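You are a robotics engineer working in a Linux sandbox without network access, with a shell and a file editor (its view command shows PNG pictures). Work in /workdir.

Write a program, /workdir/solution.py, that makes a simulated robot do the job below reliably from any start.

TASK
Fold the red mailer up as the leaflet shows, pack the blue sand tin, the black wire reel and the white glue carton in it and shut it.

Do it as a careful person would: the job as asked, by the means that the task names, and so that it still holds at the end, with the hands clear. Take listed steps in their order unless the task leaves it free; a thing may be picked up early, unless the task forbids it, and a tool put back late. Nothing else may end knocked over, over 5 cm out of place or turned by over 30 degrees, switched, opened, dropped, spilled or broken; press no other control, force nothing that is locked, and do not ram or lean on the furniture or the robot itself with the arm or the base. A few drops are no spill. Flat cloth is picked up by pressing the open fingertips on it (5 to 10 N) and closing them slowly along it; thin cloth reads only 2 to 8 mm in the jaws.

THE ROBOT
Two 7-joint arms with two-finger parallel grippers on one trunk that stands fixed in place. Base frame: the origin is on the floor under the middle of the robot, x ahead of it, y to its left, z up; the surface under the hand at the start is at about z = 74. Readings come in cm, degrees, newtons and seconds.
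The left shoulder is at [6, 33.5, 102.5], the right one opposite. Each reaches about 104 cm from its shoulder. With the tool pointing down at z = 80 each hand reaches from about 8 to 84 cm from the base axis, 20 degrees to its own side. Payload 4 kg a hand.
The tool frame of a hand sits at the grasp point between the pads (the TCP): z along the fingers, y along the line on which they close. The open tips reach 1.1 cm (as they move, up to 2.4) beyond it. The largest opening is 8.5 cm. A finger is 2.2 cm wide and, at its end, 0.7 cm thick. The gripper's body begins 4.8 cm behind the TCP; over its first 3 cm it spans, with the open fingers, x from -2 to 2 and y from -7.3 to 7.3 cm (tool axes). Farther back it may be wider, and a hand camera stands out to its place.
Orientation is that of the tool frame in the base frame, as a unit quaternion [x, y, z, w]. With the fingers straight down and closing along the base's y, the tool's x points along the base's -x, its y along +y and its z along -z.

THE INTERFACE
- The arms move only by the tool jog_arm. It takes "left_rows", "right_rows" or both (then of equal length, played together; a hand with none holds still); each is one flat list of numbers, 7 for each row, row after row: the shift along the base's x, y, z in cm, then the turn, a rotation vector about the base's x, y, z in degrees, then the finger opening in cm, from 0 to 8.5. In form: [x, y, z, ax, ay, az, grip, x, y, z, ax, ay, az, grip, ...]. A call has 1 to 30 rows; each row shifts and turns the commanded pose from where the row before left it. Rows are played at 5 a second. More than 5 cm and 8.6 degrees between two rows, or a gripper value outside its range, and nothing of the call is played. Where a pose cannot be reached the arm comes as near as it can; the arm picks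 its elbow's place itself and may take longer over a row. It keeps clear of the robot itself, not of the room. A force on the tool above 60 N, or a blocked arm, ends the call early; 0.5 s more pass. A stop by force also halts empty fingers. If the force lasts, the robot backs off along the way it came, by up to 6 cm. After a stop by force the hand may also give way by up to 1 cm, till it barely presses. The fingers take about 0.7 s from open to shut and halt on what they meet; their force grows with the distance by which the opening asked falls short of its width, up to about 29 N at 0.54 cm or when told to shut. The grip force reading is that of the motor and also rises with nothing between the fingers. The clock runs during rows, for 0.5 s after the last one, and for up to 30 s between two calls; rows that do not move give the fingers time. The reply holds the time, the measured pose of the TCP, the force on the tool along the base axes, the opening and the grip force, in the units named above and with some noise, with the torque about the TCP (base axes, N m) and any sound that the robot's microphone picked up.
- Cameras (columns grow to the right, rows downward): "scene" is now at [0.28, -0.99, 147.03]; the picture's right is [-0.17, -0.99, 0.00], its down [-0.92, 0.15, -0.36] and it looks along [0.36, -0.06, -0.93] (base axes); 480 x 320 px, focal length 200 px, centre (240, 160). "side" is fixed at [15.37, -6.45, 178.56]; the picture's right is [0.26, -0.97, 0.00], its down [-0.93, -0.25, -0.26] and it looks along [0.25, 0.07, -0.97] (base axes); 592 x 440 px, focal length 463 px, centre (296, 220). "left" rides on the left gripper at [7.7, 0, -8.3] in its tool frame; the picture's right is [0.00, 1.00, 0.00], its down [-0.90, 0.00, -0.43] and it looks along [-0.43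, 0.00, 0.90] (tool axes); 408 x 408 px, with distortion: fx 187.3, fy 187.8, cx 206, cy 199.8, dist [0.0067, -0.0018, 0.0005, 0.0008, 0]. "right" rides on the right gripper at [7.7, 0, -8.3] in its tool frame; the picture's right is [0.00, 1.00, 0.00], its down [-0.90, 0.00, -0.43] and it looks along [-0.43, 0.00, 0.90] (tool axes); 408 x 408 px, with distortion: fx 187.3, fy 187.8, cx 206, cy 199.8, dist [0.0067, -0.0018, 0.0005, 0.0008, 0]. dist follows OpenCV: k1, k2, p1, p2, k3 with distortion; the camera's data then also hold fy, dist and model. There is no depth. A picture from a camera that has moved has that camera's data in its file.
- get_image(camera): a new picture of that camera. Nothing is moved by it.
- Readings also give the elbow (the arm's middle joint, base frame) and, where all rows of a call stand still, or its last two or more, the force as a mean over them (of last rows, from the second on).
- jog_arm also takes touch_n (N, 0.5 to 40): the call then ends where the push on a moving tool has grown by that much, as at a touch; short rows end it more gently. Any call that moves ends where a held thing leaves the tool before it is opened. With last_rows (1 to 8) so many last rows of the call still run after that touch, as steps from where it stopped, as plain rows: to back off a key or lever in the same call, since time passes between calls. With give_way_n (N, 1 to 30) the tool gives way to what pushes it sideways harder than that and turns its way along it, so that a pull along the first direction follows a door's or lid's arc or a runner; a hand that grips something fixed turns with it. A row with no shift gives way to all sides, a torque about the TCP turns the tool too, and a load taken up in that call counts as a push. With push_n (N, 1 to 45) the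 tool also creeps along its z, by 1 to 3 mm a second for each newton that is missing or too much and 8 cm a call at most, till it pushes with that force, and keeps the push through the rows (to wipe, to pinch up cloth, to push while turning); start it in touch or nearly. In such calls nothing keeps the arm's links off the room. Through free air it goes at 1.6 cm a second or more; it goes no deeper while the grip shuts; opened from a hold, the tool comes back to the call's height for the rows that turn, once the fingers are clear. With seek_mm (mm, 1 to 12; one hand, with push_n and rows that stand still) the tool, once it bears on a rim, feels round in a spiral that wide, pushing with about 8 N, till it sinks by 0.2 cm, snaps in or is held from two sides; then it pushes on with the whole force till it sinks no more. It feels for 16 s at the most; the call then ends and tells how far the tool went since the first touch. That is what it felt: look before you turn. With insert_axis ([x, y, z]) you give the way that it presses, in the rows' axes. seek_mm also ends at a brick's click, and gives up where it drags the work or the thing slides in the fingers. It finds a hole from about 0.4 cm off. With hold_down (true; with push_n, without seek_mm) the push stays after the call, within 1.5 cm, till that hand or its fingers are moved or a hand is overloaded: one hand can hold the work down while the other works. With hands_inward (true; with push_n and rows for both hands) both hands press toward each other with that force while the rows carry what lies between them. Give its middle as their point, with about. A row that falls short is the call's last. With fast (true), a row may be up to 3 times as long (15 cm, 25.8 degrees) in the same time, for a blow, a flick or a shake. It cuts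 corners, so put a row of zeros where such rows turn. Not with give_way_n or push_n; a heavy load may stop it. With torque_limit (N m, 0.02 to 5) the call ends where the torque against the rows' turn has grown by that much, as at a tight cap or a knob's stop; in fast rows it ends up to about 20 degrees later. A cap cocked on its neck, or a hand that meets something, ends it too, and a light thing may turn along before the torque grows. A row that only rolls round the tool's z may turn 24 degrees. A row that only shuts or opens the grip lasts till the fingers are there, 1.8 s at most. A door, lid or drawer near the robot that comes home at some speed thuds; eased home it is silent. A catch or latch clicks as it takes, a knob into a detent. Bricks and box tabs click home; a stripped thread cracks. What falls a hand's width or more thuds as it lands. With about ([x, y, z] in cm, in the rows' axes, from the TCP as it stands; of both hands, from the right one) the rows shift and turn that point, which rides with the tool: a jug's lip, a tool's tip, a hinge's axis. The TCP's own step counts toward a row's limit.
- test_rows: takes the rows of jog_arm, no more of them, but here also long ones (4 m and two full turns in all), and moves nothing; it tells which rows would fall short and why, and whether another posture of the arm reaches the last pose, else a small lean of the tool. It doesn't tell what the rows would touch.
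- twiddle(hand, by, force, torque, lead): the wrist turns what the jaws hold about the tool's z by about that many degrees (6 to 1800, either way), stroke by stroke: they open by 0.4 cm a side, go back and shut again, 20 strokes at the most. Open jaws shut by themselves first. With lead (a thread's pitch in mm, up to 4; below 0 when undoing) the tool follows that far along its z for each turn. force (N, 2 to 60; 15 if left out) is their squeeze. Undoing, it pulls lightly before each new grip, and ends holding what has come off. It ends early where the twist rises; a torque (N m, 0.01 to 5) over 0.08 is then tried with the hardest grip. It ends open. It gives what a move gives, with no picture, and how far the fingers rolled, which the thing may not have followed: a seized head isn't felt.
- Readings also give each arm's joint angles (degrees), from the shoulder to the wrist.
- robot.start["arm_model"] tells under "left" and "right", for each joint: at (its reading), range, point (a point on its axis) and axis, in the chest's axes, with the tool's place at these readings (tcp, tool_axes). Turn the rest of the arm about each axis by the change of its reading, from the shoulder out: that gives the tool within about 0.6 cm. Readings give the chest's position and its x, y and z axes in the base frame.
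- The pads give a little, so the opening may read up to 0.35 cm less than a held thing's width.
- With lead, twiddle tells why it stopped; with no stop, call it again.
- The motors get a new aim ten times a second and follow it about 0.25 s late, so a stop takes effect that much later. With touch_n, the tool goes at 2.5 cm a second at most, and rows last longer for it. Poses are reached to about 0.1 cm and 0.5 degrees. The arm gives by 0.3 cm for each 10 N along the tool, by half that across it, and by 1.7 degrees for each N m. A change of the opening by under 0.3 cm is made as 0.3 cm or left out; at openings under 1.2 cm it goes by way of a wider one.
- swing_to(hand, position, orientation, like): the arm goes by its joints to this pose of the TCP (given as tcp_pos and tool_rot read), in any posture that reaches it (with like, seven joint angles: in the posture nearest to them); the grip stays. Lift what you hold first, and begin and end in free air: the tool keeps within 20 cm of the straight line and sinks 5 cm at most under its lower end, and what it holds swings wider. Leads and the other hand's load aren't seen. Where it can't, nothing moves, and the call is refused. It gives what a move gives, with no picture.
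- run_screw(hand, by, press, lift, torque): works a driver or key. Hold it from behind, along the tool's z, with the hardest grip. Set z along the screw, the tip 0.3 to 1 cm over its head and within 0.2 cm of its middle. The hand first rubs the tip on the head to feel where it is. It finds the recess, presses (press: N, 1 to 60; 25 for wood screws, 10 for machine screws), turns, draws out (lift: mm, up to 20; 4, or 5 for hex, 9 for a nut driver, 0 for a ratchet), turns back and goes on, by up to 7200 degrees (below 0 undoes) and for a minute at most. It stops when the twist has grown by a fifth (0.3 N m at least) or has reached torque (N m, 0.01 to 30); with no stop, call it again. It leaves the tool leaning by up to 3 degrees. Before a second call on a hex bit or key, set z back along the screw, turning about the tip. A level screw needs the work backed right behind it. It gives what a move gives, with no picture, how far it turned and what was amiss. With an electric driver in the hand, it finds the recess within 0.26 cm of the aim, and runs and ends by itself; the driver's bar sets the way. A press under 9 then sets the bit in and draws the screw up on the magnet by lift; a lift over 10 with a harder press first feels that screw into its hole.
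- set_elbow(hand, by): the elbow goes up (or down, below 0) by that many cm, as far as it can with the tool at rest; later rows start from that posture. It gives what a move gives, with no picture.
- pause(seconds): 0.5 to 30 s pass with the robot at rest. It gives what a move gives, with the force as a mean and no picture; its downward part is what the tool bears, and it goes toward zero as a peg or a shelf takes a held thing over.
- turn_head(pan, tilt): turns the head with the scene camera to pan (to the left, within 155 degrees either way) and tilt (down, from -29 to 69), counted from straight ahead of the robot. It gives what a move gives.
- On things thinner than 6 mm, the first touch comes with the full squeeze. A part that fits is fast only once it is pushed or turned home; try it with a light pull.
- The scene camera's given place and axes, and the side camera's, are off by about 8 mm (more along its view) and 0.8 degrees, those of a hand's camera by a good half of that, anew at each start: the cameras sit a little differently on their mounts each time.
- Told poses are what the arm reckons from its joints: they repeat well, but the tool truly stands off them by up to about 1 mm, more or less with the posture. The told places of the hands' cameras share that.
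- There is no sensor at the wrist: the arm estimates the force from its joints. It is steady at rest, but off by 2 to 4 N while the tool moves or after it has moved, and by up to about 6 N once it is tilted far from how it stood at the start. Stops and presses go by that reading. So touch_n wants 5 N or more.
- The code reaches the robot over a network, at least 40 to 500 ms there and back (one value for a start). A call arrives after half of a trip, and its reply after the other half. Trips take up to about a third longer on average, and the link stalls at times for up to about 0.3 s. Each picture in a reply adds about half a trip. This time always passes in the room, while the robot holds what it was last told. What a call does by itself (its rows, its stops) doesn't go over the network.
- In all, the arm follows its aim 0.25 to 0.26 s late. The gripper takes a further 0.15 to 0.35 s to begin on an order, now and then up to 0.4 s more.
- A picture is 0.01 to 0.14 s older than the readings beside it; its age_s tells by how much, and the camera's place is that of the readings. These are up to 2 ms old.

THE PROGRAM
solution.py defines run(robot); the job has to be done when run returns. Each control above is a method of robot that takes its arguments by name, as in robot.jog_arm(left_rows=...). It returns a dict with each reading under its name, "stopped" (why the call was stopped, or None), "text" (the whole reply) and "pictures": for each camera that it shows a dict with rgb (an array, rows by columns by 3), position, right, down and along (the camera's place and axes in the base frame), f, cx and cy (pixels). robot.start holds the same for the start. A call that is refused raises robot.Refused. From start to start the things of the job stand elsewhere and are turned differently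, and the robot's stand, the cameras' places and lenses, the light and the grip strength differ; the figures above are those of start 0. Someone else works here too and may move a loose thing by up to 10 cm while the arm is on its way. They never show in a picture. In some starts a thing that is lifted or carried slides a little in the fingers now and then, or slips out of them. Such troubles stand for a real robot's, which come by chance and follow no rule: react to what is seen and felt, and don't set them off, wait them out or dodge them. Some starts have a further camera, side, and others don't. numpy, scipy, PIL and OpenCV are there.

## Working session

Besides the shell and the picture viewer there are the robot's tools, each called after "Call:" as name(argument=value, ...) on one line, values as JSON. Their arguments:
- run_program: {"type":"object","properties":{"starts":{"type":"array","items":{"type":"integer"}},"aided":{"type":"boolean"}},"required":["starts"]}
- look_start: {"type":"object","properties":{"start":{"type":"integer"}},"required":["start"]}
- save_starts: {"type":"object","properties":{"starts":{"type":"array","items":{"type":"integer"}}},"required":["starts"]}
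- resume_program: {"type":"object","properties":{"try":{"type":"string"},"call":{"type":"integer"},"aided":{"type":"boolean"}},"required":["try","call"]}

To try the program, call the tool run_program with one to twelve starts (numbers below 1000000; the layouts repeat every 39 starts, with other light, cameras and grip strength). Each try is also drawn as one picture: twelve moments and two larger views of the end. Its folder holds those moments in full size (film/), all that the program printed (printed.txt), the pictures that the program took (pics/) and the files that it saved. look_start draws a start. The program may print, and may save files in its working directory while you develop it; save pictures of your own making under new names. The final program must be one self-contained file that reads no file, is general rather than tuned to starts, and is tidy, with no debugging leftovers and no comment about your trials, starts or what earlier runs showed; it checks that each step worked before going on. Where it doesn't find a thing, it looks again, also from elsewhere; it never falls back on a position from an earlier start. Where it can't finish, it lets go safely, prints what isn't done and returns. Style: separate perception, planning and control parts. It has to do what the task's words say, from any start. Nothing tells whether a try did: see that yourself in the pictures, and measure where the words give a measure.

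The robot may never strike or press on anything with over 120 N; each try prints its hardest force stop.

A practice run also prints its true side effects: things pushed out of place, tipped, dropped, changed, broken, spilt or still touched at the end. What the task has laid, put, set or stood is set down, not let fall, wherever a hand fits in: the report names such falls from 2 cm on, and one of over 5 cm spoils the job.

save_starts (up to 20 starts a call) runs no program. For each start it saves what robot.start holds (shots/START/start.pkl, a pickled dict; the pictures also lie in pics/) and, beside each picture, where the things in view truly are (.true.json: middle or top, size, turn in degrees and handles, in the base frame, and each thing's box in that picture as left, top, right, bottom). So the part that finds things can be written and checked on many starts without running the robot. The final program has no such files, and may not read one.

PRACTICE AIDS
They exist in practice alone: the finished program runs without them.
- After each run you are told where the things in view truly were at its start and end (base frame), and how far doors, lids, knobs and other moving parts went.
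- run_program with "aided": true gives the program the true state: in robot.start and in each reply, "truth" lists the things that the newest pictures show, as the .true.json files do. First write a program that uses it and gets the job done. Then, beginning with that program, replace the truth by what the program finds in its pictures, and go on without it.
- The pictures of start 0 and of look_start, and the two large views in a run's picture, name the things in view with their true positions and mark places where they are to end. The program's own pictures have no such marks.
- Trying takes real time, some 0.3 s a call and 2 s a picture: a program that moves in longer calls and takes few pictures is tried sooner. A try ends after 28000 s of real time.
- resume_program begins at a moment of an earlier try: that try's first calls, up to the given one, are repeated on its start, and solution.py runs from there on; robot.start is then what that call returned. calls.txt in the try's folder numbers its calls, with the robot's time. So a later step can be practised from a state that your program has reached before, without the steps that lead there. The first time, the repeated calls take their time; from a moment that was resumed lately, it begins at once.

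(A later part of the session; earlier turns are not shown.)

```bash
cd /workdir && cat sim.py && cat v1.py && cat mk.sh && cat lay.py
```

```text
"""Local replica of the robot and the mailer (for path design only)."""
import numpy as np, mujoco, pickle, json, glob, cv2, copy
from scipy.spatial.transform import Rotation as Rot
from PIL import Image
exec(open('/workdir/arm.py').read().split("if __name__")[0])
T=0.28
def rect(x0,x1,y0,y1): return [(x0,y0),(x1,y0),(x1,y1),(x0,y1)]
def mir(P,sx=1,sy=1): return [(x*sx,y*sy) for x,y in P]
EAR=[(5.98,9),(11.27,9),(11.27,11.8),(9.7,14.15),(5.98,14.15)]
WING=[(11.8,8.21),(12.4,9.7),(13.7,11.3),(15.2,12.4),(16.8,13.1),(20.1,13.1),(21.75,8.21)]
TUCK=[(22.42,-7.65),(26,-7.65),(27.05,-7.2),(27.5,-6.1),(27.5,6.1),(27.05,7.2),(26,7.65),(22.42,7.65)]
PAN={'base':(None,rect(-5.65,5.65,-9.33,9.33),None,None,0),
 'front wall':('base',rect(-11.42,-5.65,-9,9),(-5.65,0),(0,1,0),18),
 'back wall':('base',rect(5.65,11.46,-9,9),(5.65,0),(0,-1,0),18),
 'lid':('back wall',rect(11.46,22.42,-8.21,8.21),(11.46,0),(0,-1,0),16.4),
 'tuck flap':('lid',TUCK,(22.42,0),(0,-1,0),15.3)}
for n,s in(('left',1),('right',-1)):
    PAN[n+' front ear']=('front wall',mir(EAR,-1,s),(-8.6,9*s),(s,0,0),5.3)
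    PAN[n+' back ear']=('back wall',mir(EAR,1,s),(8.6,9*s),(s,0,0),5.3)
    PAN[n+' lid wing']=('lid',mir(WING,1,s),(16.8,8.21*s),(s,0,0),9.9)
    PAN[n+' outer wall']=('base',mir(rect(-5.65,5.65,9.33,15.13),1,s),(0,9.33*s),(s,0,0),11.3)
    PAN[n+' wall top']=(n+' outer wall',mir(rect(-5.3,5.3,15.13,15.8),1,s),(0,15.13*s),(s,0,0),11)
    PAN[n+' inner wall']=(n+' wall top',mir([(-5.3,15.8),(5.3,15.8),(5.05,21.35),(-5.05,21.35)],1,s),(0,15.8*s),(s,0,0),10.6)
def S(v,k=.01): return ' '.join(f'{x*k:.6g}' for x in np.ravel(v))
def prism(P,a,b,axis):
    return [np.insert(np.array(p,float),axis,c) for p in P for c in (a,b)]
def truth0(s):
    D={}
    for f in glob.glob(f'/workdir/shots/{s}/pics/*.true.json'):
        for t in json.load(open(f))['things']: D[t['name']]=t
    return D
class Refused(Exception): pass
class Sim:
    Refused=Refused
    def __init__(s,no,mu=0.33,ty=0.0105,keep=0.495,lag=0.25,pose=None,seed=0):
        s.no=no; s.s0=pickle.load(open(f'/workdir/shots/{no%39}/start.pkl','rb')); D=truth0(no%39); s.keep=keep; s.lag=lag
        c=D['red mailer']['centre']; psi=D['red mailer']['yaw']+90; s.E=E=json.load(open('/workdir/edges.json'))[str(no%39)]
        if pose: c=pose[:2]; psi=pose[2]
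        meshes=[]
        def mesh(V): meshes.append(f'<mesh name="m{len(meshes)}" vertex="{S(V)}"/>'); return f'm{len(meshes)-1}'
        def body(n):
            par,P,h,ax,L=PAN[n]; P=np.array(P,float); A=abs(cv2.contourArea(P.astype(np.float32))); m=max(A*0.045e-3,1e-3)
            col=f'rgba="0.72 0.16 0.15 1" friction="{mu}" priority="2" mass="{m}" solref="0.004 1" solimp="0.98 0.995 0.001" name="{n}"'
            if len(P)==4: lo,hi=P.min(0),P.max(0); lo=lo+(0.12 if 'inner' in n else 0)*np.array([1,0]); hi=hi-(0.12 if 'inner' in n else 0)*np.array([1,0]); g=f'<geom type="box" pos="{S([*(lo+hi)/2,0])}" size="{S([*(hi-lo)/2,T/2])}" {col}/>'
            else: g=f'<geom type="mesh" mesh="{mesh(prism(P,-T/2,T/2,2))}" {col}/>'
            if par: j=f'<body name="{n}"><joint name="{n}" pos="{S([*h,0])}" axis="{S(ax,1)}" armature="2e-5" damping="{2e-4*L}" frictionloss="{0.115*ty*L}" solreffriction="0.004 1" solimpfriction="0.999 0.9999 0.001" range="-100 178"/>'
            else: j=f'<body name="base" pos="{S([c[0],c[1],74+T/2])}" euler="0 0 {psi}"><freejoint/>'
            return j+g+''.join(body(k) for k,v in PAN.items() if v[0]==n)+'</body>'
        blank=body('base')
        fol=mesh(prism([(-1.95,3.7),(-1.45,3.7),(-1.25,1.2),(-1.95,1.2)],-0.8,0.8,0)); fol2=mesh(prism([(-2.35,1.3),(-1.15,1.35),(0.5,0.35),(0.4,-0.45),(-2.2,0.1)],-1.35,1.35,0))
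        link=mesh(prism([(-.45,.4),(.45,-.4),(4.1,4.1),(3.3,4.75)],-1.95,1.95,0)); coup=mesh(prism([(4.9,-.97),(5.5,-.9),(5.6,3.6),(3.9,4.0),(1.7,-.6)],-1.35,1.35,0))
        def hand(h,bit):
            dark=f'rgba="0.05 0.05 0.05 1" contype="{bit}" conaffinity="{7-bit}" mass="0.001" friction="0.7" priority="1" solref="0.004 1" solimp="0.95 0.99 0.001"'
            f=''
            for k in(0,1):
                f+=f'''<body pos="0 0 -0.1384" euler="0 0 {180*k}"><body pos="0 0.0132 0.0609" gravcomp="1"><joint name="{h}a{k}" axis="1 0 0" armature="0.003" damping="0.15" range="-1 47"/>
                <geom name="{h} link{k}" type="mesh" mesh="{link}" {dark}/>
                <body pos="0 0.055 0.0375" gravcomp="1"><joint name="{h}b{k}" pos="0 -0.018 0.0065" axis="1 0 0" armature="0.003"/>
                <geom name="{h} pad{k}" type="box" pos="0 -0.0225 0.03227" size="0.011 0.003 0.01875" {dark.replace('0.05 0.05 0.05','0.2 0.2 0.2')}/>
                <geom name="{h} prong{k}" type="mesh" mesh="{fol}" {dark}/><geom name="{h} knuckle{k}" type="mesh" mesh="{fol2}" {dark}/>
                <geom name="{h} coupler{k}" type="box" pos="0 0.004 -0.018" euler="12 0 0" size="0.0135 0.005 0.02" {dark}/></body></body></body>'''
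            return f'''<body name="{h}" gravcomp="1"><inertial pos="0 0 0" mass="3" diaginertia=".02 .02 .02"/>
            {''.join(f'<joint name="{h}{i}" type="slide" axis="{S(np.eye(3)[i],1)}" stiffness="1500" damping="160"/>' for i in range(3))}<joint name="{h}r" type="ball" stiffness="34" damping="3"/>
            <body gravcomp="1"><geom name="{h} palm" type="cylinder" pos="0 0 -0.105" size="0.0375 0.041" {dark}/><geom name="{h} driver" type="box" pos="0 0 -0.076" size="0.0135 0.062 0.012" {dark}/>
            <geom name="{h} camera" type="box" pos="0.081 0 -0.100" euler="0 -25 0" size="0.021 0.021 0.013" {dark}/><geom name="{h} mount" type="box" pos="0.05 0 -0.135" size="0.04 0.02 0.01" {dark}/>
            <geom name="{h} wrist" type="capsule" fromto="0 0 -0.19 0 0 -0.31" size="0.047" {dark.replace('0.05 0.05 0.05','0.85 0.85 0.85')}/></body>{f}</body>'''
        b=D.get('refill goods board')
        if b is None:
            tt=[D.get(k) for k in('blue sand tin','black wire reel','white glue carton')]; t=next((x for x in tt if x),None); b={'centre':[c[0],-25],'yaw':t['yaw'] if t else 90}
        ya=np.radians(b['yaw']); u=np.array([-np.sin(ya),np.cos(ya)]); bc=np.array(b['centre'][:2])
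        goods=f'<body name="refill goods board" pos="{S([*bc,74.5])}" euler="0 0 {b["yaw"]}"><freejoint/><geom name="board" type="box" size=".05 .11 .005" mass=".15" rgba=".7 .55 .35 1"/></body>'
        for n,o,g,hh in(('blue sand tin',-7.3,'type="cylinder" size=".025 .0155" mass=".1" rgba=".1 .2 .6 1"',1.55),('black wire reel',.3,'type="cylinder" size=".024 .013" mass=".06" rgba=".08 .08 .08 1"',1.3),('white glue carton',7.4,'type="box" size=".033 .016 .013" mass=".04" rgba=".9 .9 .88 1"',1.3)):
            goods+=f'<body name="{n}" pos="{S([*(bc+o*u),75+hh])}" euler="0 0 {b["yaw"]}"><freejoint/><geom name="{n}" {g} friction=".6" solref=".004 1"/></body>'
        eq=''.join(f'<joint joint1="{h}a0" joint2="{h}a1" solref=".004 1" solimp=".99 .999 .001"/>'+''.join(f'<joint joint1="{h}b{k}" joint2="{h}a{k}" polycoef="0 -1 0 0 0" solref=".004 1" solimp=".99 .999 .001"/>' for k in(0,1)) for h in('left','right'))
        eq+=''.join(f'<connect name="{n}" body1="{n} inner wall" body2="base" anchor="{S([0,21.35*y,0])}" active="false" solref=".004 1" solimp=".98 .995 .001"/>' for n,y in(('left',1),('right',-1)))
        hs=hand('left',2)+hand('right',4)
        xml=f'''<mujoco><option timestep="0.002" integrator="implicitfast" cone="elliptic" impratio="10"/><asset>{''.join(meshes)}</asset>
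        <worldbody><geom name="table" type="box" pos="{S([E+40,20,72])}" size=".4 .7 .02" friction="{mu}" solref=".004 1" solimp=".98 .995 .001" rgba=".25 .42 .33 1"/><geom name="floor" type="plane" size="3 3 1" rgba=".6 .52 .42 1"/>
        <geom name="leaflet" type="box" pos="{S([E+55.5,12,87])}" euler="0 36 0" size=".002 .21 .16" rgba=".9 .9 .9 1"/>{blank}{goods}{hs}</worldbody><equality>{eq}</equality></mujoco>'''
        s.m=m=mujoco.MjModel.from_xml_string(xml); s.d=d=mujoco.MjData(m)
        for n,y in(('left',1),('right',-1)): m.equality(n).data[3:6]=[0,0.0866*y,0.0025]
        s.names=[n for n in PAN if n!='base']; s.J=np.array([m.joint(n).id for n in s.names]); s.Q=m.jnt_qposadr[s.J]
        s.ty=np.array([PAN[n][4]*ty for n in s.names]); s.rest=np.zeros(len(s.J)); s.D=np.zeros(len(s.J))
        s.H=('left','right'); s.cmd={}; s.g={}; s.ga={}; s.q={}; s.arm={}; s.gq={}
        for h in s.H:
            s.cmd[h]=(np.array(s.s0[h+'_tcp_pos']),Rot.from_quat(s.s0[h+'_tool_rot'])); s.g[h]=s.ga[h]=8.5; s.gq[h]=[]; s.q[h]=np.array(s.s0[h+'_joint angles']); s.arm[h]=ArmModel(s.s0,h)
            s.aim(h,*s.cmd[h],True)
        s.adr={h:(m.joint(h+'0').qposadr[0],m.joint(h+'a0').qposadr[0],m.joint(h+'a0').dofadr[0],m.joint(h+'a1').dofadr[0]) for h in s.H}
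        s.touch={}; s.film=[]; s.calls=0; s.fg={h:0 for h in s.H}; s.warn=set(); s.fmax=0; s.click=False; s.every=None; s.view=None
        mujoco.mj_forward(m,d); s.run(0.1); s.start=s.reply(); s.start['arm_model']=s.s0['arm_model']; s.start['pictures']=s.s0['pictures']
    def aim(s,h,p,R,jump=False):
        a=s.m.joint(h+'0').qposadr[0]; v=np.r_[p/100,R.as_quat(scalar_first=True)]; s.m.qpos_spring[a:a+7]=v
        if jump: s.d.qpos[a:a+7]=v
    def width(s,h):
        a=s.d.qpos[s.adr[h][1]]; return 2*(1.32+3.7*np.cos(a)-4.4*np.sin(a)-0.75)
    def pose(s,h):
        a=s.adr[h][0]; return s.d.qpos[a:a+3]*100,Rot.from_quat(s.d.qpos[a+3:a+7],scalar_first=True)
    def force(s,h):
        a=s.adr[h][0]; v=s.m.joint(h+'0').dofadr[0]; return s.d.qfrc_constraint[v:v+3].copy()
    def tick(s):
        m,d=s.m,s.d; th=np.degrees(d.qpos[s.Q]); s.D=np.maximum(s.D,abs(th)); sb=np.maximum(13,8+s.keep*s.D)
        s.rest=np.clip(s.rest,th-sb,th+sb); s.rest+=(np.clip(s.rest,th-0.85*sb,th+0.85*sb)-s.rest)*0.01/3.5*(s.D>17); m.qpos_spring[s.Q]=np.radians(s.rest); m.jnt_stiffness[s.J]=s.ty*np.interp(s.D,[14,25],[1.3,1])/np.radians(sb)
        for h in s.H:
            while s.gq[h] and s.gq[h][0][0]<=d.time: s.ga[h]=s.gq[h].pop(0)[1]
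            f=np.clip((s.width(h)-(s.ga[h] if s.ga[h]>0.01 else -1))*54,-29,29); s.fg[h]=f
            v=d.qvel[s.adr[h][2]]; d.qfrc_applied[list(s.adr[h][2:])]=f*0.052-np.clip(v-np.clip(v,-1.1,1.1),-.5,.5)*1.0
        mujoco.mj_step(m,d,5)
        for n,y in(('left',1),('right',-1)):
            e=m.equality(n).id
            if not d.eq_active[e]:
                b=d.body(n+' inner wall'); B=d.body('base'); p=B.xmat.reshape(3,3).T@(b.xpos+b.xmat.reshape(3,3)@[0,.2135*y,0]-B.xpos)*100
                if abs(p[1]*y-8.66)<0.2 and p[2]<0.45: d.eq_active[e]=1; s.click=True
        if s.every and d.time>=s.every[0]: s.every[0]+=s.every[1]; s.snap()
    def note(s):
        for c in s.d.contact:
            a,b=s.m.geom(c.geom1).name,s.m.geom(c.geom2).name
            ha,hb=(x.split()[-1].rstrip('01') in('pad','prong','knuckle','link','coupler','palm','driver','camera','mount','wrist') for x in(a,b))
            if hb and not ha: a,b,ha,hb=b,a,hb,ha
            if ha and not(a.split()[-1][:3]=='pad' and not hb): s.touch[a.rstrip('01')+'~'+b]=1
            elif not ha and ('leaflet' in(a,b) or('board' in(a,b) and (a in PAN or b in PAN))): s.touch[a+'~'+b]=1
    def run(s,t):
        for _ in range(int(round(t/0.01))): s.tick()
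    def ik(s,h,p,R):
        A=s.arm[h]; q,e,el=A.solve(s.q[h],p,R,n=12); j=(q-s.q[h]+180)%360-180; q=s.q[h]+j; s.q[h]=q
        if e>0.3: s.warn.add(f'{h} unreachable')
        for i in np.where((q<A.lim[:,0]+5)|(q>A.lim[:,1]-5))[0]: s.warn.add(f'{h} joint{i+1} limit')
        if abs(j).max()>25: s.warn.add(f'{h} joint jump')
        if h=='right' and el[1]<-42: s.warn.add(f'right elbow {el[1]//2*2:.0f}')
        if el[2]<90: s.warn.add(h+' elbow low')
        return el
    def jog_arm(s,left_rows=None,right_rows=None,touch_n=None,**kw):
        rows={h:np.reshape(r,(-1,7)) for h,r in(('left',left_rows),('right',right_rows)) if r is not None}; n=len(next(iter(rows.values()))); stop=None
        for r in rows.values():
            if n>30 or np.linalg.norm(r[:,:3],axis=1).max()>5.001 or np.linalg.norm(r[:,3:6],axis=1).max()>8.6 or r[:,6].min()<0 or r[:,6].max()>8.5: raise Refused('rows')
        s.run(0.15); F0={h:s.force(h) for h in rows}
        for i in range(n):
            N=20 if not touch_n else max(20,int(max(np.linalg.norm(r[i,:3]) for r in rows.values())/2.5*100))
            if all(not r[i,:6].any() for r in rows.values()): N=max(N,*[int(abs(r[i,6]-s.g[h])/8.5*70+s.lag*100) if r[i,6]!=s.g[h] else 0 for h,r in rows.items()])
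            for h,r in rows.items():
                if r[i,6]!=s.g[h]: s.gq[h].append((s.d.time+s.lag,r[i,6])); s.g[h]=r[i,6]
            for k in range(1,N+1):
                if k%2==0:
                    for h,r in rows.items(): s.aim(h,s.cmd[h][0]+r[i,:3]*k/N,Rot.from_rotvec(r[i,3:6]*k/N,degrees=True)*s.cmd[h][1])
                s.tick()
                if k%5==0:
                    for h,r in rows.items():
                        F=s.force(h); s.fmax=max(s.fmax,np.linalg.norm(F)); u=r[i,:3]/(np.linalg.norm(r[i,:3])+1e-9)
                        if np.linalg.norm(F)>60: stop=f'{h}: the force on the tool passed its limit'
                        if touch_n and -(F-F0[h])@u>touch_n: stop=f'{h}: the push grew by as much as was asked'
                    if stop: break
            s.note()
            if stop:
                s.run(0.1)
                for h in s.H: s.cmd[h]=(s.pose(h)[0].copy(),s.pose(h)[1]); s.aim(h,*s.cmd[h])
                break
            for h,r in rows.items(): s.cmd[h]=(s.cmd[h][0]+r[i,:3],Rot.from_rotvec(r[i,3:6],degrees=True)*s.cmd[h][1]); s.ik(h,*s.cmd[h])
        s.run(0.5); return s.reply(stop)
    def pause(s,seconds): s.run(min(seconds,6)); return s.reply()
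    def preset(s,A,latched=()):
        for i,n in enumerate(s.names):
            for k,(a,D) in A.items():
                if n==k or n.endswith(' '+k): s.d.qpos[s.Q[i]]=np.radians(a); s.rest[i]=a if len(str(k)) else a; s.D[i]=D
        for n in latched: s.d.eq_active[s.m.equality(n).id]=1
        mujoco.mj_forward(s.m,s.d)
    def set_elbow(s,hand,by):
        q,e,el=s.arm[hand].solve(s.q[hand],*s.cmd[hand],np.array([0,0,1.]),100); s.q[hand]=q; s.run(.3); return s.reply()
    def turn_head(s,pan,tilt): return s.reply()
    def swing_to(s,hand,position,orientation,like=None):
        p=np.array(position); R=Rot.from_quat(orientation); s.q[hand]=s.arm[hand].solve(like,p,R)[0]; s.cmd[hand]=(p,R); s.aim(hand,p,R,True); s.run(.3); return s.reply()
    def truth(s):
        out=[]; d=s.d
        for n in('base','blue sand tin','black wire reel','white glue carton','refill goods board'):
            b=d.body(n); M=b.xmat.reshape(3,3); out.append(dict(name='red mailer' if n=='base' else n,centre=list(np.round(b.xpos*100,1)),yaw=round(np.degrees(np.arctan2(M[1,0],M[0,0])))-(90 if n=='base' else 0),tilt=round(np.degrees(np.arccos(min(1,M[2,2]))))))
        return out+[dict(name='red mailer '+n,now=round(float(np.degrees(d.qpos[a])),1)) for n,a in zip(s.names,s.Q)]
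    def reply(s,stop=None):
        s.calls+=1; txt=[]
        if s.touch: txt.append('touch: '+', '.join(s.touch))
        if s.warn: txt.append('WARN: '+', '.join(s.warn))
        if s.click: txt.append('sound: a click')
        r=dict(t=s.d.time,stopped=stop,text='\n'.join(txt or['t:']),truth=s.truth(),pictures={}); s.touch={}; s.warn=set(); s.click=False
        for k in('chest position','chest axes','head pan, tilt'): r[k]=s.s0[k]
        for h in s.H:
            p,R=s.pose(h); F=list(s.force(h)); r.update({h+'_tcp_pos':list(p),h+'_tool_rot':list(R.as_quat()),h+'_contact_force':F,h+'_mean force':F,h+'_gripper_width':max(0,s.width(h)),h+'_gripper_force':max(0,s.fg[h]),h+'_joint angles':list(s.q[h]),h+'_elbow':list(s.arm[h].fk(s.q[h])[2][3])})
        return r
    def render(s,c,W,H,skip=()):
        u,v=np.meshgrid(np.arange(W)+.5,np.arange(H)+.5); V=np.array(c['along'])+((u-c['cx'])/c['f'])[...,None]*c['right']+((v-c['cy'])/c['f'])[...,None]*c['down']
        V=V.reshape(-1,3); V/=np.linalg.norm(V,axis=1)[:,None]; n=len(V); gid=np.zeros(n,np.int32); dist=np.zeros(n); N=np.zeros(3*n)
        for g in skip: s.m.geom(g).group=5
        mujoco.mj_multiRay(s.m,s.d,np.array(c['position'])/100,V.ravel(),np.array([1,1,1,1,1,0],np.uint8),1,-1,gid,dist,N,n,10.0)
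        for g in skip: s.m.geom(g).group=0
        N=N.reshape(-1,3); col=s.m.geom_rgba[gid,:3]; sh=0.62+0.25*N@[-.35,.3,.89]+0.2*abs((N*V).sum(1))
        im=np.where(gid[:,None]<0,.7,col*sh[:,None]).reshape(H,W,3); return (np.clip(im,0,1)*255).astype(np.uint8),gid.reshape(H,W)
    def get_image(s,camera):
        r=s.reply()
        if camera in s.H:
            p,R=s.pose(camera); c=dict(position=list(p+R.apply([7.7,0,-8.3])),right=R.apply([0,1,0]),down=R.apply([-.902,0,-.432]),along=R.apply([-.432,0,.902]),f=187.5,cx=204,cy=204); W=H=408
        else: c={k:v for k,v in s.s0['pictures'][camera].items() if k!='rgb'}; H,W=s.s0['pictures'][camera]['rgb'].shape[:2]
        c['rgb']=s.render(c,W,H,[camera+' camera',camera+' mount'] if camera in s.H else ())[0]; r['pictures']={camera:c}; return r
    def snap(s,az=None,el=None,dist=None,W=360,H=280):
        az0,el0,d0=s.view or(200,25,40); az=az0 if az is None else az; el=el0 if el is None else el; dist=dist or d0
        B=s.d.body('base'); M=B.xmat.reshape(3,3); az=np.radians(az)+np.arctan2(M[1,0],M[0,0]); el=np.radians(el); al=-np.array([np.cos(az)*np.cos(el),np.sin(az)*np.cos(el),np.sin(el)])
        r=np.cross(al,[0,0,1]); r/=np.linalg.norm(r); c=dict(position=B.xpos*100+[0,0,dist*0.27]-al*dist*2,along=al,right=r,down=np.cross(al,r),f=W*2,cx=W/2,cy=H/2)
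        im,g=s.render(c,W,H,['leaflet']); im=(255*(im/255)**.7).astype(np.uint8); e=(g!=np.roll(g,1,0))|(g!=np.roll(g,1,1)); im[e]//=2
        im=np.ascontiguousarray(im); cv2.putText(im,f'{s.d.time:.1f}',(3,14),0,.45,(255,255,0)); s.film.append(im)
    def save_film(s,out="/workdir/v/a.png",cols=4,last=12):
        F=s.film[:last]
        if not F: return
        F=F+[F[0]*0]*(-len(F)%cols); Image.fromarray(np.vstack([np.hstack(F[i:i+cols]) for i in range(0,len(F),cols)])).save(out)
if __name__=='__main__':
    import sys,time
    t=time.time(); sim=Sim(int(sys.argv[1])); G={'__name__':'sol'}; exec(open('/workdir/solution.py').read(),G)
    if 'PRESET' in G: sim=Sim(int(sys.argv[1]),**G.get('SIMKW',{})); sim.preset(*G['PRESET']); sim.run(.5); sim.start=dict(sim.start,**{k:v for k,v in sim.reply().items() if k=='truth'})
    if len(sys.argv)>2: a=[float(x) for x in sys.argv[2].split(',')]; sim.every=[a[0],a[1]]; sim.view=a[2:] or None
    try: G['run'](sim)
    finally: sim.save_film(); print('real',round(time.time()-t),'sim',round(sim.d.time),'fmax',round(sim.fmax))
import pickle,time,sys,json,glob
exec(open('src/a_head.py').read()+open('src/b_see.py').read())
def truth0(s):
    D={}
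    for f in glob.glob(f'/workdir/shots/{s}/pics/*.true.json'):
        for t in json.load(open(f))['things']: D[t['name']]=t
    return D
E_=json.load(open('edges.json'))
for n in map(int,sys.argv[1:]):
    s=pickle.load(open(f'shots/{n}/start.pkl','rb')); T=truth0(n); t0=time.time()
    V=[View(c,s['pictures'][c]) for c in('scene','left','right')]
    m=search_mailer(V,dict(x=50,y=10,heading=0,**dict.fromkeys(FOLDS,0.)));m,q=calibrate(V,m); t=T['red mailer']
    r=find_room(V,m)
    out=f"{n} err {m['x']-t['centre'][0]:.2f} {m['y']-t['centre'][1]:.2f} {wrapped(m['heading']-t['yaw']-90):.1f} q={q:.2f} E={E_[str(n)]:.0f} {tuple(round(float(x)) for x in r)} {time.time()-t0:.1f}s"
    for g in GOODS:
        f=find_item(V[2:],m,g,(20,85),(-50,5),0.2)
        if g in T: t=T[g]; e=f.place-t['centre']; out+=f" | {f.score:.2f} {e[0]:.1f} {e[1]:.1f} z{f.place[2]:.0f}"+(f" {wrapped(2*(f.heading-t['yaw']))/2:.0f}" if 'carton' in g else '')
        else: out+=f" | ({f.score:.2f})"
    print(out,f'{time.time()-t0:.1f}s')
#!/bin/sh
cat dev.py $1 > solution.py
import json,numpy as np,pickle
from sim import truth0
E=json.load(open('edges.json'))
for s in range(39):
    D=truth0(s); m=D['red mailer']; b=D.get('refill goods board'); l=D.get('mailer leaflet')
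    st=pickle.load(open(f'shots/{s}/start.pkl','rb'))
    o=f"{s:2d} E={E[str(s)]:.0f} box({m['centre'][0]:.0f},{m['centre'][1]:.0f},{m['yaw']+90:.0f})"
    if b:
        a=np.radians(b['yaw']); ym=b['centre'][1]+5*abs(np.sin(a))+11*abs(np.cos(a)); o+=f" board({b['centre'][0]:.0f},{b['centre'][1]:.0f},{b['yaw']:.0f}) ymax={ym:.0f}"
    if l: o+=f" leaf({l['centre'][0]:.0f},{l['centre'][1]:.0f},{l.get('yaw')})"
    print(o,'side' if 'side' in st['pictures'] else '',np.round(st['chest position']).astype(int))
```

```bash
cd /workdir && ls runs && ls runs/020* runs/023* && cat runs/020*/printed.txt | head -120
```

```text
003_start0
004_start0
005_start38
006_start38
007_start38
008_start38
009_start38
010_start38
011_start38
012_start3
012_start30
012_start38
013_start30
013_start38
014_start30
014_start38
015_start30
015_start38
016_start14
016_start38
016_start4
017_start14
017_start38
017_start4
018_start14
018_start38
019_start38
020_start38
021_start38
022_start38
023_start38
runs/020_start38:
calls.txt
film
film.png
pics
printed.txt
solution.py

runs/023_start38:
calls.txt
film
film.png
pics
printed.txt
solution.py
swing left (-11,22,-41,91,15,72,-39) 0.0 (21,36,142) -> (-10,22,-40,91,14,72,-38) 10 
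swing right (19,43,-18,50,12,88,-26) 0.0 (33,-24,133) -> (20,43,-15,50,10,88,-26) 16 
touch t=21 L(-13.6,-2.6,0.0)F(1,0,1) R(0.9,-2.1,0.5)F(-4,-5,28)  
in 1.2 (-0.8,-0.3) t=23 L(-12.4,-2.5,0.0)F(-14,3,5) R(0.9,-2.1,0.5)F(1,-3,26)  
lift t=25 L(-9.5,-2.5,4.2)F(-1,-2,-1) R(1.2,-2.1,0.5)F(4,-2,24) box(0.3,0.0,0.0,0.0) fw=6
rel t=27   fw=6
touch t=29 L(-13.7,-2.5,0.0)F(0,1,2) R(1.1,-2.1,0.5)F(-2,-3,28)  fw=6
in 1.6 (-1.0,-0.3) t=31 L(-12.1,-2.5,0.0)F(-17,0,8) R(1.2,-2.1,0.5)F(6,-1,24) box(0.3,0.1,0.0,0.0) fw=5
lift t=34 L(-9.9,-2.5,4.2)F(-7,-1,1) R(1.2,-2.1,0.5)F(6,-1,24) box(0.3,0.1,0.0,0.0) fw=53
rel t=35  box(0.3,0.1,0.0,0.0) fw=22
press t=46 L(-2.2,5.0,1.7)F(-11,3,26) R(1.0,-2.2,0.5)F(1,-3,26)  fw=162 lfe=-79 rfe=-79
front t=51   fw=95 lfe=-44 rfe=-44
grip t=56 L(-5.6,3.0,2.2)F(1,-1,2) R(2.1,-3.9,11.9)F(-1,0,2)  fw=90 lfe=-44 rfe=-44
carried t=58 L(-5.6,3.1,2.4)F(2,0,1) R(5.5,-7.0,11.9)F(-1,0,2)  fw=89 lfe=-44 rfe=-44
hold t=59 L(-5.5,3.0,2.4)F(2,0,0) R(9.9,-4.4,0.4)F(-4,-2,13) box(0.1,0.0,0.0,1.0) fw=89 lfe=-44 rfe=-44
up t=65 L(2.3,3.1,12.7)F(-3,5,1) R(10.0,-4.3,0.4)F(-2,-2,13) box(3.8,0.1,-1.0,67.0) bw=67 fw=40 lfe=-44 rfe=-44
elbow right (39,-28,128) (9,53,-8,78,-38,47,13) 68 right hand out of reach, approached as far as the arm can: row 1
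down t=71 L(-5.6,3.0,2.3)F(2,-1,3) R(8.1,-24.0,13.9)F(1,1,1)  bw=29 fw=90 lfe=-44 rfe=-44
free t=74 L(-5.6,5.1,13.2)F(0,2,1) R(8.1,-24.0,13.9)F(1,1,1)  bw=29 fw=84 lfe=-44 rfe=-44
elbow left (29,46,135) (-27,39,-2,93,-39,62,136) 81 left hand out of reach, approached as far as the arm can: row 1
ready t=84 L(17.5,17.1,2.0)F(-2,0,1) R(-1.6,-6.4,0.8)F(-6,-5,28)  bw=29 fw=82 rfe=-44
115 t=91 L(2.7,10.4,13.0)F(1,1,3) R(-1.6,-6.3,0.8)F(-5,-5,26) box(-0.1,0.2,1.0,0.0) bw=101 fw=82 llw=14 lid=8 rfe=-44 rlw=-8
rel t=93 L(14.1,11.6,8.7)F(-4,2,1) R(-1.6,-6.3,0.8)F(-5,-4,26) box(-0.1,0.2,1.0,0.0) bw=56 fw=82 llw=3 rfe=-44
slid t=103 L(3.1,4.1,3.4)F(3,2,13)  bw=140 lbe=-4 llw=3 rbe=-5 rfe=-44
press t=111 L(2.5,4.0,1.8)F(1,0,22) R(-0.9,-13.7,0.4)F(-5,-4,29) box(0.0,0.0,1.0,0.0) bw=160 lbe=-72 lid=-12 rbe=-72 rfe=-44
back t=121  box(0.0,-0.3,1.0,0.0) rbe=-35 rfe=-44
grip t=126 L(-5.7,-2.9,2.3)F(0,2,2) R(-1.9,-32.0,23.9)F(0,-1,0)  bw=91 fw=90 lfe=-44 rbe=-35 rfe=-44
carried t=138 L(-5.6,-3.0,2.4)F(-1,3,0) R(0.8,33.3,23.9)F(0,1,0) box(0.1,-0.2,0.0,1.0) bw=89 fw=90 lfe=-44 rbe=-35 rfe=-44
turned t=140   bw=88 fw=85 rbe=-35 rfe=-44
hold t=144 L(-5.7,-2.1,2.4)F(2,0,1)  bw=87 fw=90 lfe=-44 rbe=-35 rfe=-44
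ear t=158 R(2.7,6.3,1.4)F(-1,2,-1)  bw=86 fw=90 lbe=146 lfe=-44 rfe=-44
  rel t=161   bw=86 fw=90 lfe=-44 rfe=-44
ear t=174 R(-2.7,6.4,1.4)F(3,3,3) box(-0.2,-0.2,1.0,0.0) bw=85 fw=90 lbe=85 lfe=145 rfe=-44
  rel t=178   bw=84 fw=90 lbe=85 lfe=84 rfe=-44
hold t=184 R(-5.6,2.0,2.1)F(1,-1,1)  bw=84 fw=90 lbe=85 lfe=84 rfe=-44
ear t=198 L(2.9,-6.3,1.6)F(0,-1,4) box(0.0,0.1,1.0,0.0) bw=83 fw=90 lbe=85 lfe=84 rbe=144 rfe=-44
  rel t=202   bw=83 fw=90 lbe=85 lfe=84 rfe=-44
ear t=214 L(-2.6,-6.4,1.6)F(4,-1,2) box(-0.2,0.1,0.0,0.0) bw=83 fw=90 lbe=85 lfe=84 rbe=84 rfe=143
  rel t=218   bw=83 fw=90 lbe=85 lfe=84 rfe=83
tilt t=223 L(-3.4,-22.9,1.9)F(3,-2,2) R(-5.6,2.0,4.6)F(0,-1,1) box(0.0,-0.2,0.0,10.0) bw=83 fw=80 lbe=85 lfe=84 low=3 rfe=83
under t=225 L(-3.4,-20.7,1.8)F(3,-2,2) R(-5.7,2.1,2.1)F(0,2,2)  bw=83 fw=90 lbe=85 lfe=84 rfe=83 riw=6 row=12 rwt=6
outer t=229 L(-1.3,-9.9,7.7)F(2,-2,2) R(-5.7,2.0,2.1)F(0,2,0) box(0.0,0.1,1.0,0.0) bw=83 fw=90 lbe=85 lfe=84 rbe=89 rfe=89 riw=4 row=87 rwt=4
H2 20 t=231 L(-1.4,-9.2,7.6)F(4,-4,3)  bw=83 fw=90 lbe=85 lfe=84 rbe=90 rfe=90 riw=5 row=90 rwt=8
H2 40 t=232 L(-1.4,-8.6,7.5)F(3,-6,5) box(0.0,0.2,0.0,0.0) bw=83 fw=90 lbe=85 lfe=84 rbe=91 rfe=90 riw=10 row=90 rwt=18
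H2 60 t=233 L(-1.4,-8.0,7.1)F(7,-6,10) box(0.0,0.2,0.0,0.0) bw=83 fw=90 lbe=85 lfe=84 rbe=91 rfe=90 riw=8 row=90 rwt=41
flat t=238 L(-0.3,-8.5,7.4)F(2,0,4) box(0.0,0.1,1.0,0.0) bw=83 fw=90 lbe=85 lfe=84 rbe=90 rfe=90 riw=10 row=90 rwt=47
over t=242 L(-0.4,-7.5,3.8)F(3,1,7)  bw=84 fw=90 lbe=85 lfe=84 rbe=90 rfe=90 riw=27 row=90 rwt=90
narrow t=244 L(-0.4,-8.1,2.3)F(2,2,2)  bw=86 fw=90 lbe=85 lfe=84 rbe=89 rfe=90 riw=56 row=89 rwt=96
down t=245 L(-0.4,-8.5,2.2)F(0,5,5)  bw=86 fw=90 lbe=85 lfe=84 rbe=89 rfe=89 riw=64 row=89 rwt=97
pinch t=247 L(-0.4,-8.7,2.2)F(0,5,5) box(0.1,-0.3,0.0,0.0) bw=86 fw=90 lbe=85 lfe=84 rbe=89 rfe=89 riw=67 row=89 rwt=95
open t=250 L(-0.5,-8.6,2.4)F(1,-1,-1) R(-5.7,2.0,2.1)F(1,0,1)  bw=86 fw=90 lbe=85 lfe=84 rbe=90 rfe=90 riw=100 row=90 rwt=79
side t=252   bw=86 fw=90 lbe=85 lfe=84 rfe=90 riw=100 row=90 rwt=79
hold t=259 L(-5.6,-2.1,2.4)F(2,0,2)  bw=86 fw=90 lbe=85 lfe=84 rbe=90 rfe=90 riw=100 row=90 rwt=80
  >> heard: click, click
elbow right (36,-32,132) (4,45,-3,98,-50,46,33) 263 right hand out of reach, approached as far as the arm can: row 1
tilt t=264 L(-5.5,-2.0,4.9)F(2,1,0) R(-3.6,23.0,1.9)F(0,-1,8) box(0.1,0.2,0.0,4.0) bw=88 fw=88 lfe=84 rbe=90 rfe=90 riw=99 row=90 rwt=80
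under t=266 L(-5.5,-2.0,2.4)F(1,1,2) R(-3.6,20.9,1.9)F(-1,4,4)  bw=88 fw=90 lfe=84 liw=6 low=12 lwt=6 rbe=90 rfe=90 riw=99 row=90 rwt=81
outer t=271 L(-5.5,-2.0,2.4)F(2,0,2) R(-1.5,10.0,7.5)F(-1,2,0)  fw=90 lbe=89 lfe=89 liw=3 low=87 lwt=4 rfe=90 riw=99 row=90 rwt=81
H2 20 t=273 R(-1.5,9.3,7.4)F(-1,3,2)  fw=90 lbe=90 lfe=90 liw=5 low=90 lwt=8 rfe=90 riw=99 row=90 rwt=81
H2 40 t=274 R(-1.6,8.7,7.3)F(0,3,6)  fw=90 lbe=90 lfe=90 liw=10 low=90 lwt=22 rfe=90 riw=99 row=90 rwt=81
H2 60 t=275 R(-1.5,8.2,7.0)F(1,5,8)  fw=90 lbe=90 lfe=90 liw=8 low=90 lwt=43 rfe=90 riw=99 row=90 rwt=81
flat t=280 R(-0.5,8.5,7.2)F(0,0,2) box(0.2,0.0,0.0,0.0) fw=90 lbe=90 lfe=90 liw=9 low=90 lwt=50 rfe=90 riw=99 row=90 rwt=81
over t=284 R(-0.5,7.5,3.7)F(-1,0,6) box(0.2,0.0,0.0,0.0) fw=90 lbe=90 lfe=90 liw=15 low=90 lwt=100 rfe=90 riw=99 row=90 rwt=81
narrow t=286 R(-0.5,8.2,2.2)F(0,1,5)  fw=90 lbe=90 lfe=90 liw=54 low=90 lwt=99 rfe=90 riw=99 row=90 rwt=81
down t=288 R(-0.5,8.6,2.1)F(1,-1,7) box(0.2,0.1,0.0,0.0) fw=90 lbe=89 lfe=90 liw=64 low=89 lwt=97 rfe=90 riw=99 row=90 rwt=81
pinch t=290 R(-0.5,8.7,2.2)F(0,-3,2) box(0.1,0.2,1.0,0.0) fw=90 lbe=89 lfe=90 liw=65 low=89 lwt=96 rfe=90 riw=99 row=90 rwt=81
open t=292 L(-5.5,-1.9,2.4)F(1,3,3) R(-0.6,8.6,2.1)F(0,-2,0) box(0.1,0.1,1.0,0.0) fw=90 lbe=89 lfe=89 liw=70 low=89 lwt=90 rfe=90 riw=99 row=90 rwt=81
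side t=294   bw=88 fw=90 lbe=85 lfe=87 liw=37 rbe=90 rfe=90 riw=99 row=90 rwt=81
```

```bash
cd /workdir && cat runs/021*/printed.txt | tail -40; echo ------; cat runs/022*/printed.txt | tail -70; echo ------; cat runs/023*/printed.txt; python3 lay.py
```

```text
['stopped', 't', 'left_tcp_pos', 'left_tool_rot', 'left_contact_force', 'left_mean force', 'left_moment', 'left_gripper_width', 'left_gripper_force', 'left_joint angles', 'left_elbow', 'right_tcp_pos', 'right_tool_rot', 'right_contact_force', 'right_mean force', 'right_moment', 'right_gripper_width', 'right_gripper_force', 'right_joint angles', 'right_elbow', "right joints allow a turn about the tool's z of", 'chest position', 'chest axes', 'head pan, tilt', 'truth', 'pictures', 'arm_model']
start t=280 L(-5.7,-2.0,2.4)F(2,0,4) R(-0.7,8.5,7.3)F(0,0,2)  fw=90 lbe=90 lfe=90 liw=9 low=90 lwt=50 rfe=90 riw=99 row=90 rwt=81
over t=284 R(-0.6,7.6,3.7)F(-1,1,5)  fw=90 lbe=90 lfe=90 liw=16 low=90 lwt=99 rfe=90 riw=99 row=90 rwt=81
narrow t=288 R(-0.6,8.2,1.4)F(-1,1,6)  fw=90 lbe=90 lfe=90 liw=59 low=90 lwt=99 rfe=90 riw=99 row=90 rwt=81
pinch t=290 R(-0.6,8.9,1.5)F(3,5,12)  fw=90 lbe=90 lfe=90 liw=110 low=90 lwt=70 rfe=90 riw=99 row=90 rwt=81
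wiggle t=292 R(-0.6,9.0,1.5)F(1,2,8)  fw=90 lbe=90 lfe=90 liw=106 low=90 lwt=74 rfe=90 riw=99 row=90 rwt=81
stroke t=293 R(-0.6,9.0,1.5)F(4,4,18)  fw=90 lbe=90 lfe=90 liw=106 low=90 lwt=74 rfe=90 riw=99 row=90 rwt=81
open t=295 L(-5.7,-2.0,2.4)F(1,1,2) R(-0.5,9.0,1.1)F(1,0,-1)  fw=90 lbe=90 lfe=90 liw=101 low=90 lwt=78 rfe=90 riw=99 row=90 rwt=81
side t=298   bw=88 fw=90 lfe=90 liw=101 low=90 lwt=78 rbe=90 rfe=90 riw=99 row=90 rwt=81
later t=301 L(-5.7,-2.0,2.4)F(0,1,4) R(-2.0,21.9,14.8)F(0,1,0)  bw=88 fw=90 lfe=90 liw=100 low=90 lwt=79 rbe=90 rfe=90 riw=99 row=90 rwt=81
------
start t=301 L(-5.6,-2.0,2.4)F(0,1,4) R(-1.9,21.9,14.9)F(0,1,0)  bw=88 fw=90 lfe=90 liw=100 low=90 lwt=79 rbe=90 rfe=90 riw=99 row=90 rwt=81
  >> heard: click, click
seat t=308 R(0.0,8.6,6.0)F(3,3,15)  lbe=90 liw=93 lwt=87
side t=310   
Traceback (most recent call last):
  File "solution.py", line 307, in run
    pack(d); GZ[0]=3.6
    ~~~~^^^
  File "solution.py", line 255, in pack
    t=d.T[n]; c=np.array([*t['centre'][:2],75.0]); tau=(d.T['refill goods board']['yaw']+180)%180-90
                                                        ~~~^^^^^^^^^^^^^^^^^^^^^^
KeyError: 'refill goods board'
------
start t=315 L(-2.2,-21.7,15.0)F(2,0,3) R(-1.5,22.4,15.1)F(1,0,0)  lfe=90 liw=93 low=90 lwt=87 rbe=90 rfe=90 riw=99 row=90 rwt=81
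['red mailer', 'blue sand tin', 'inside', 'black wire reel', 'white glue carton', 'right lid wing', 'left lid wing', 'right wall top', 'left wall top', 'right outer wall', 'right front ear', 'right inner wall', 'left outer wall', 'left front ear', 'right back ear', 'left inner wall']
blue sand tin 5.02 21.9
 load [-1.6, 2.3, -1.0]
elbow right (35,-8,120) (42,65,19,33,-30,90,-29) 329 right hand out of reach, approached as far as the arm can: row 1
elbow right (30,-3,120) (52,65,32,36,-42,90,-31) 338 right hand out of reach, approached as far as the arm can: row 1
set t=343 R(2.4,-3.8,1.7)F(-1,0,2)  bw=89 fw=90 lbe=90
elbow right (30,-4,120) (51,64,28,36,-39,89,-32) 346 right hand out of reach, approached as far as the arm can: row 1
  in box (2.3,-3.7,1.8) 0
black wire reel 4.79 18.5
 load [-1.2, 0.1, -1.4]
elbow right (35,-8,121) (42,64,20,34,-23,95,-30) 365 right hand out of reach, approached as far as the arm can: row 1
set t=371 R(2.4,2.6,1.4)F(1,-1,0)  
elbow right (32,-6,122) (48,62,16,38,-20,91,-36) 374 right hand out of reach, approached as far as the arm can: row 1
  in box (2.3,2.6,1.6) 0
white glue carton 6.53 17.4
 load [0.2, 0.4, 0.0]
set t=392 R(-2.8,0.0,1.5)F(2,0,1)  
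  in box (-2.7,-0.1,1.6) 0
hold t=400 R(-5.7,2.0,3.5)F(1,-1,2)  
elbow left (31,44,135) (-23,40,18,92,-46,93,-8) 404 left hand out of reach, approached as far as the arm can: row 1
tuck grip t=409 L(5.7,-6.1,20.0)F(3,-1,2)  
elbow left (40,46,124) (-21,59,8,96,-63,103,-67) 412 left hand out of reach, approached as far as the arm can: row 1
elbow left (41,49,120) (-23,65,2,90,-62,104,-104) 416 left hand out of reach, approached as far as the arm can: row 1
tuck t=419 L(2.6,-6.0,15.8)F(0,-2,8)  lid=2 tf=110
rel t=426   
wing t=430 L(4.3,-8.2,9.2)F(4,-5,2) box(-0.1,0.2,0.0,0.0) rlw=96
over t=439 L(5.0,-5.4,9.2)F(1,-3,2)  lid=-0 rlw=155
rel t=447   
hold t=454 L(-5.6,-2.0,3.5)F(0,-1,2)  rlw=90
wing t=461 R(4.2,8.1,9.2)F(-2,1,0) box(0.0,-0.1,0.0,1.0) llw=99
over t=470 R(5.0,5.4,9.1)F(-1,2,1) box(0.0,-0.1,-1.0,0.0) llw=157
rel t=477   
grip t=488 L(-5.6,-0.1,3.2)F(-1,1,3) R(0.1,30.4,15.8)F(-1,-1,0)  
turned t=497 L(-8.1,-0.1,25.8)F(2,0,3) R(29.1,-0.4,15.8)F(-1,1,0) box(-0.2,-0.2,0.0,0.0) llw=91 tf=55
elbow left (28,21,136) (30,37,-8,65,24,94,-40) 502 left hand out of reach, approached as far as the arm can: row 1
V(87, 65) t=506 L(3.8,-0.1,16.9)F(1,0,3)  lid=2 tf=67
V(85, 85) t=508 L(3.3,-0.1,16.0)F(1,1,3)  lid=5 tf=84
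V(85, 104) t=510 L(3.1,-0.1,15.0)F(0,0,6)  tf=102
V(70, 108) t=512 L(0.8,-0.1,14.0)F(0,0,4)  bw=91 lid=15
V(50, 116) t=515 L(-1.2,-0.1,11.6)F(2,-5,5)  lid=38 tf=119
V(33, 124) t=516 L(-2.2,0.0,9.5)F(-3,-1,7)  lid=55
V(22, 120) t=518 L(-2.9,0.0,8.1)F(-1,-4,6)  lid=66 tf=113
V(14, 110) t=520 L(-3.4,-0.1,7.3)F(1,0,4)  lid=74 tf=106
open t=522 L(-4.9,-0.1,6.7)F(2,-1,3)  tf=101
press t=529 L(-5.2,-0.1,4.4)F(1,-3,8)  lid=91 tf=88
shut t=532   
later t=538   
 0 E=20 box(34,18,22) board(34,-25,176) ymax=-14 leaf(76,20,-92.0) side [  0   0 102]
 1 E=38 box(50,18,18) board(54,-22,-174) ymax=-10 side [  0   0 102]
 2 E=50 box(63,14,4) side [  0   0 102]
 3 E=29 box(43,3,-8) board(44,-28,-63) ymax=-19 side [  0   0 102]
 4 E=30 box(42,12,-33) board(43,-25,-144) ymax=-13 side [  0   0 102]
 5 E=49 box(60,14,13) board(66,-23,93) ymax=-18 side [  0   0 102]
 6 E=42 box(52,14,-9) board(63,-25,170) ymax=-13 side [  0   0 102]
 7 E=39 box(50,17,-15) side [  0   0 102]
 8 E=20 box(30,5,0) leaf(76,11,-90.0) side [  0   0 102]
 9 E=26 box(36,6,-11) leaf(81,8,-89.0) side [  0   0 102]
10 E=24 box(39,12,20) board(38,-17,64) ymax=-8 side [  0   0 102]
11 E=20 box(34,13,18) board(39,-17,-88) ymax=-12 leaf(75,13,-91.0) side [  0   0 102]
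12 E=29 box(45,14,17) board(41,-22,152) ymax=-10 side [  0   0 102]
13 E=19 box(32,16,-2) board(33,-20,178) ymax=-9 leaf(76,13,-91.0) side [  0   0 102]
14 E=28 box(44,16,4) board(42,-21,173) ymax=-10 side [  0   0 102]
15 E=40 box(53,12,20) board(49,-23,-174) ymax=-11 side [  0   0 102]
16 E=24 box(40,1,23) side [  0   0 102]
17 E=38 box(52,8,-30) side [  0   0 102]
18 E=29 box(43,19,-5) board(45,-26,100) ymax=-19 side [  0   0 102]
19 E=24 box(39,13,-35) board(43,-26,140) ymax=-15 side [  0   0 102]
20 E=26 box(40,8,-5) board(44,-32,-14) ymax=-20 side [  0   0 102]
21 E=29 box(45,12,19) board(44,-20,98) ymax=-13 side [  0   0 102]
22 E=20 box(33,15,6) board(37,-15,-67) ymax=-6 leaf(75,10,-90.0) side [  0   0 102]
23 E=29 box(45,16,11) side [  0   0 102]
24 E=40 box(53,14,-24) board(49,-22,-178) ymax=-11 side [  0   0 102]
25 E=30 box(45,18,20) board(40,-24,-158) ymax=-12 side [  0   0 102]
26 E=19 box(35,17,5) board(34,-16,94) ymax=-11 leaf(75,14,-90.0) side [  0   0 102]
27 E=28 box(44,11,-34) board(53,-22,-179) ymax=-11 side [  0   0 102]
28 E=50 box(62,15,-14) board(64,-22,144) ymax=-11 side [  0   0 102]
29 E=19 box(34,10,-16) leaf(76,11,-87.0) side [  0   0 102]
30 E=28 box(40,4,5) board(48,-25,-96) ymax=-19 side [  0   0 102]
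31 E=20 box(33,9,-4) board(35,-20,78) ymax=-13 leaf(76,14,-91.0) side [  0   0 102]
32 E=40 box(49,17,-8) board(63,-22,-13) ymax=-10 side [  0   0 102]
33 E=24 box(36,19,-22) board(41,-21,176) ymax=-10 leaf(80,14,-90.0) side [  0   0 102]
34 E=51 box(63,10,-26) board(67,-25,8) ymax=-14 side [  0   0 102]
35 E=19 box(32,10,-33) board(37,-20,77) ymax=-12 side [  0   0 102]
36 E=25 box(35,-1,20) board(44,-30,88) ymax=-25 side [  0   0 102]
37 E=20 box(34,11,29) board(35,-19,-93) ymax=-14 side [  0   0 102]
38 E=40 box(55,11,6) board(54,-24,-40) ymax=-13 side [  0   0 102]
```

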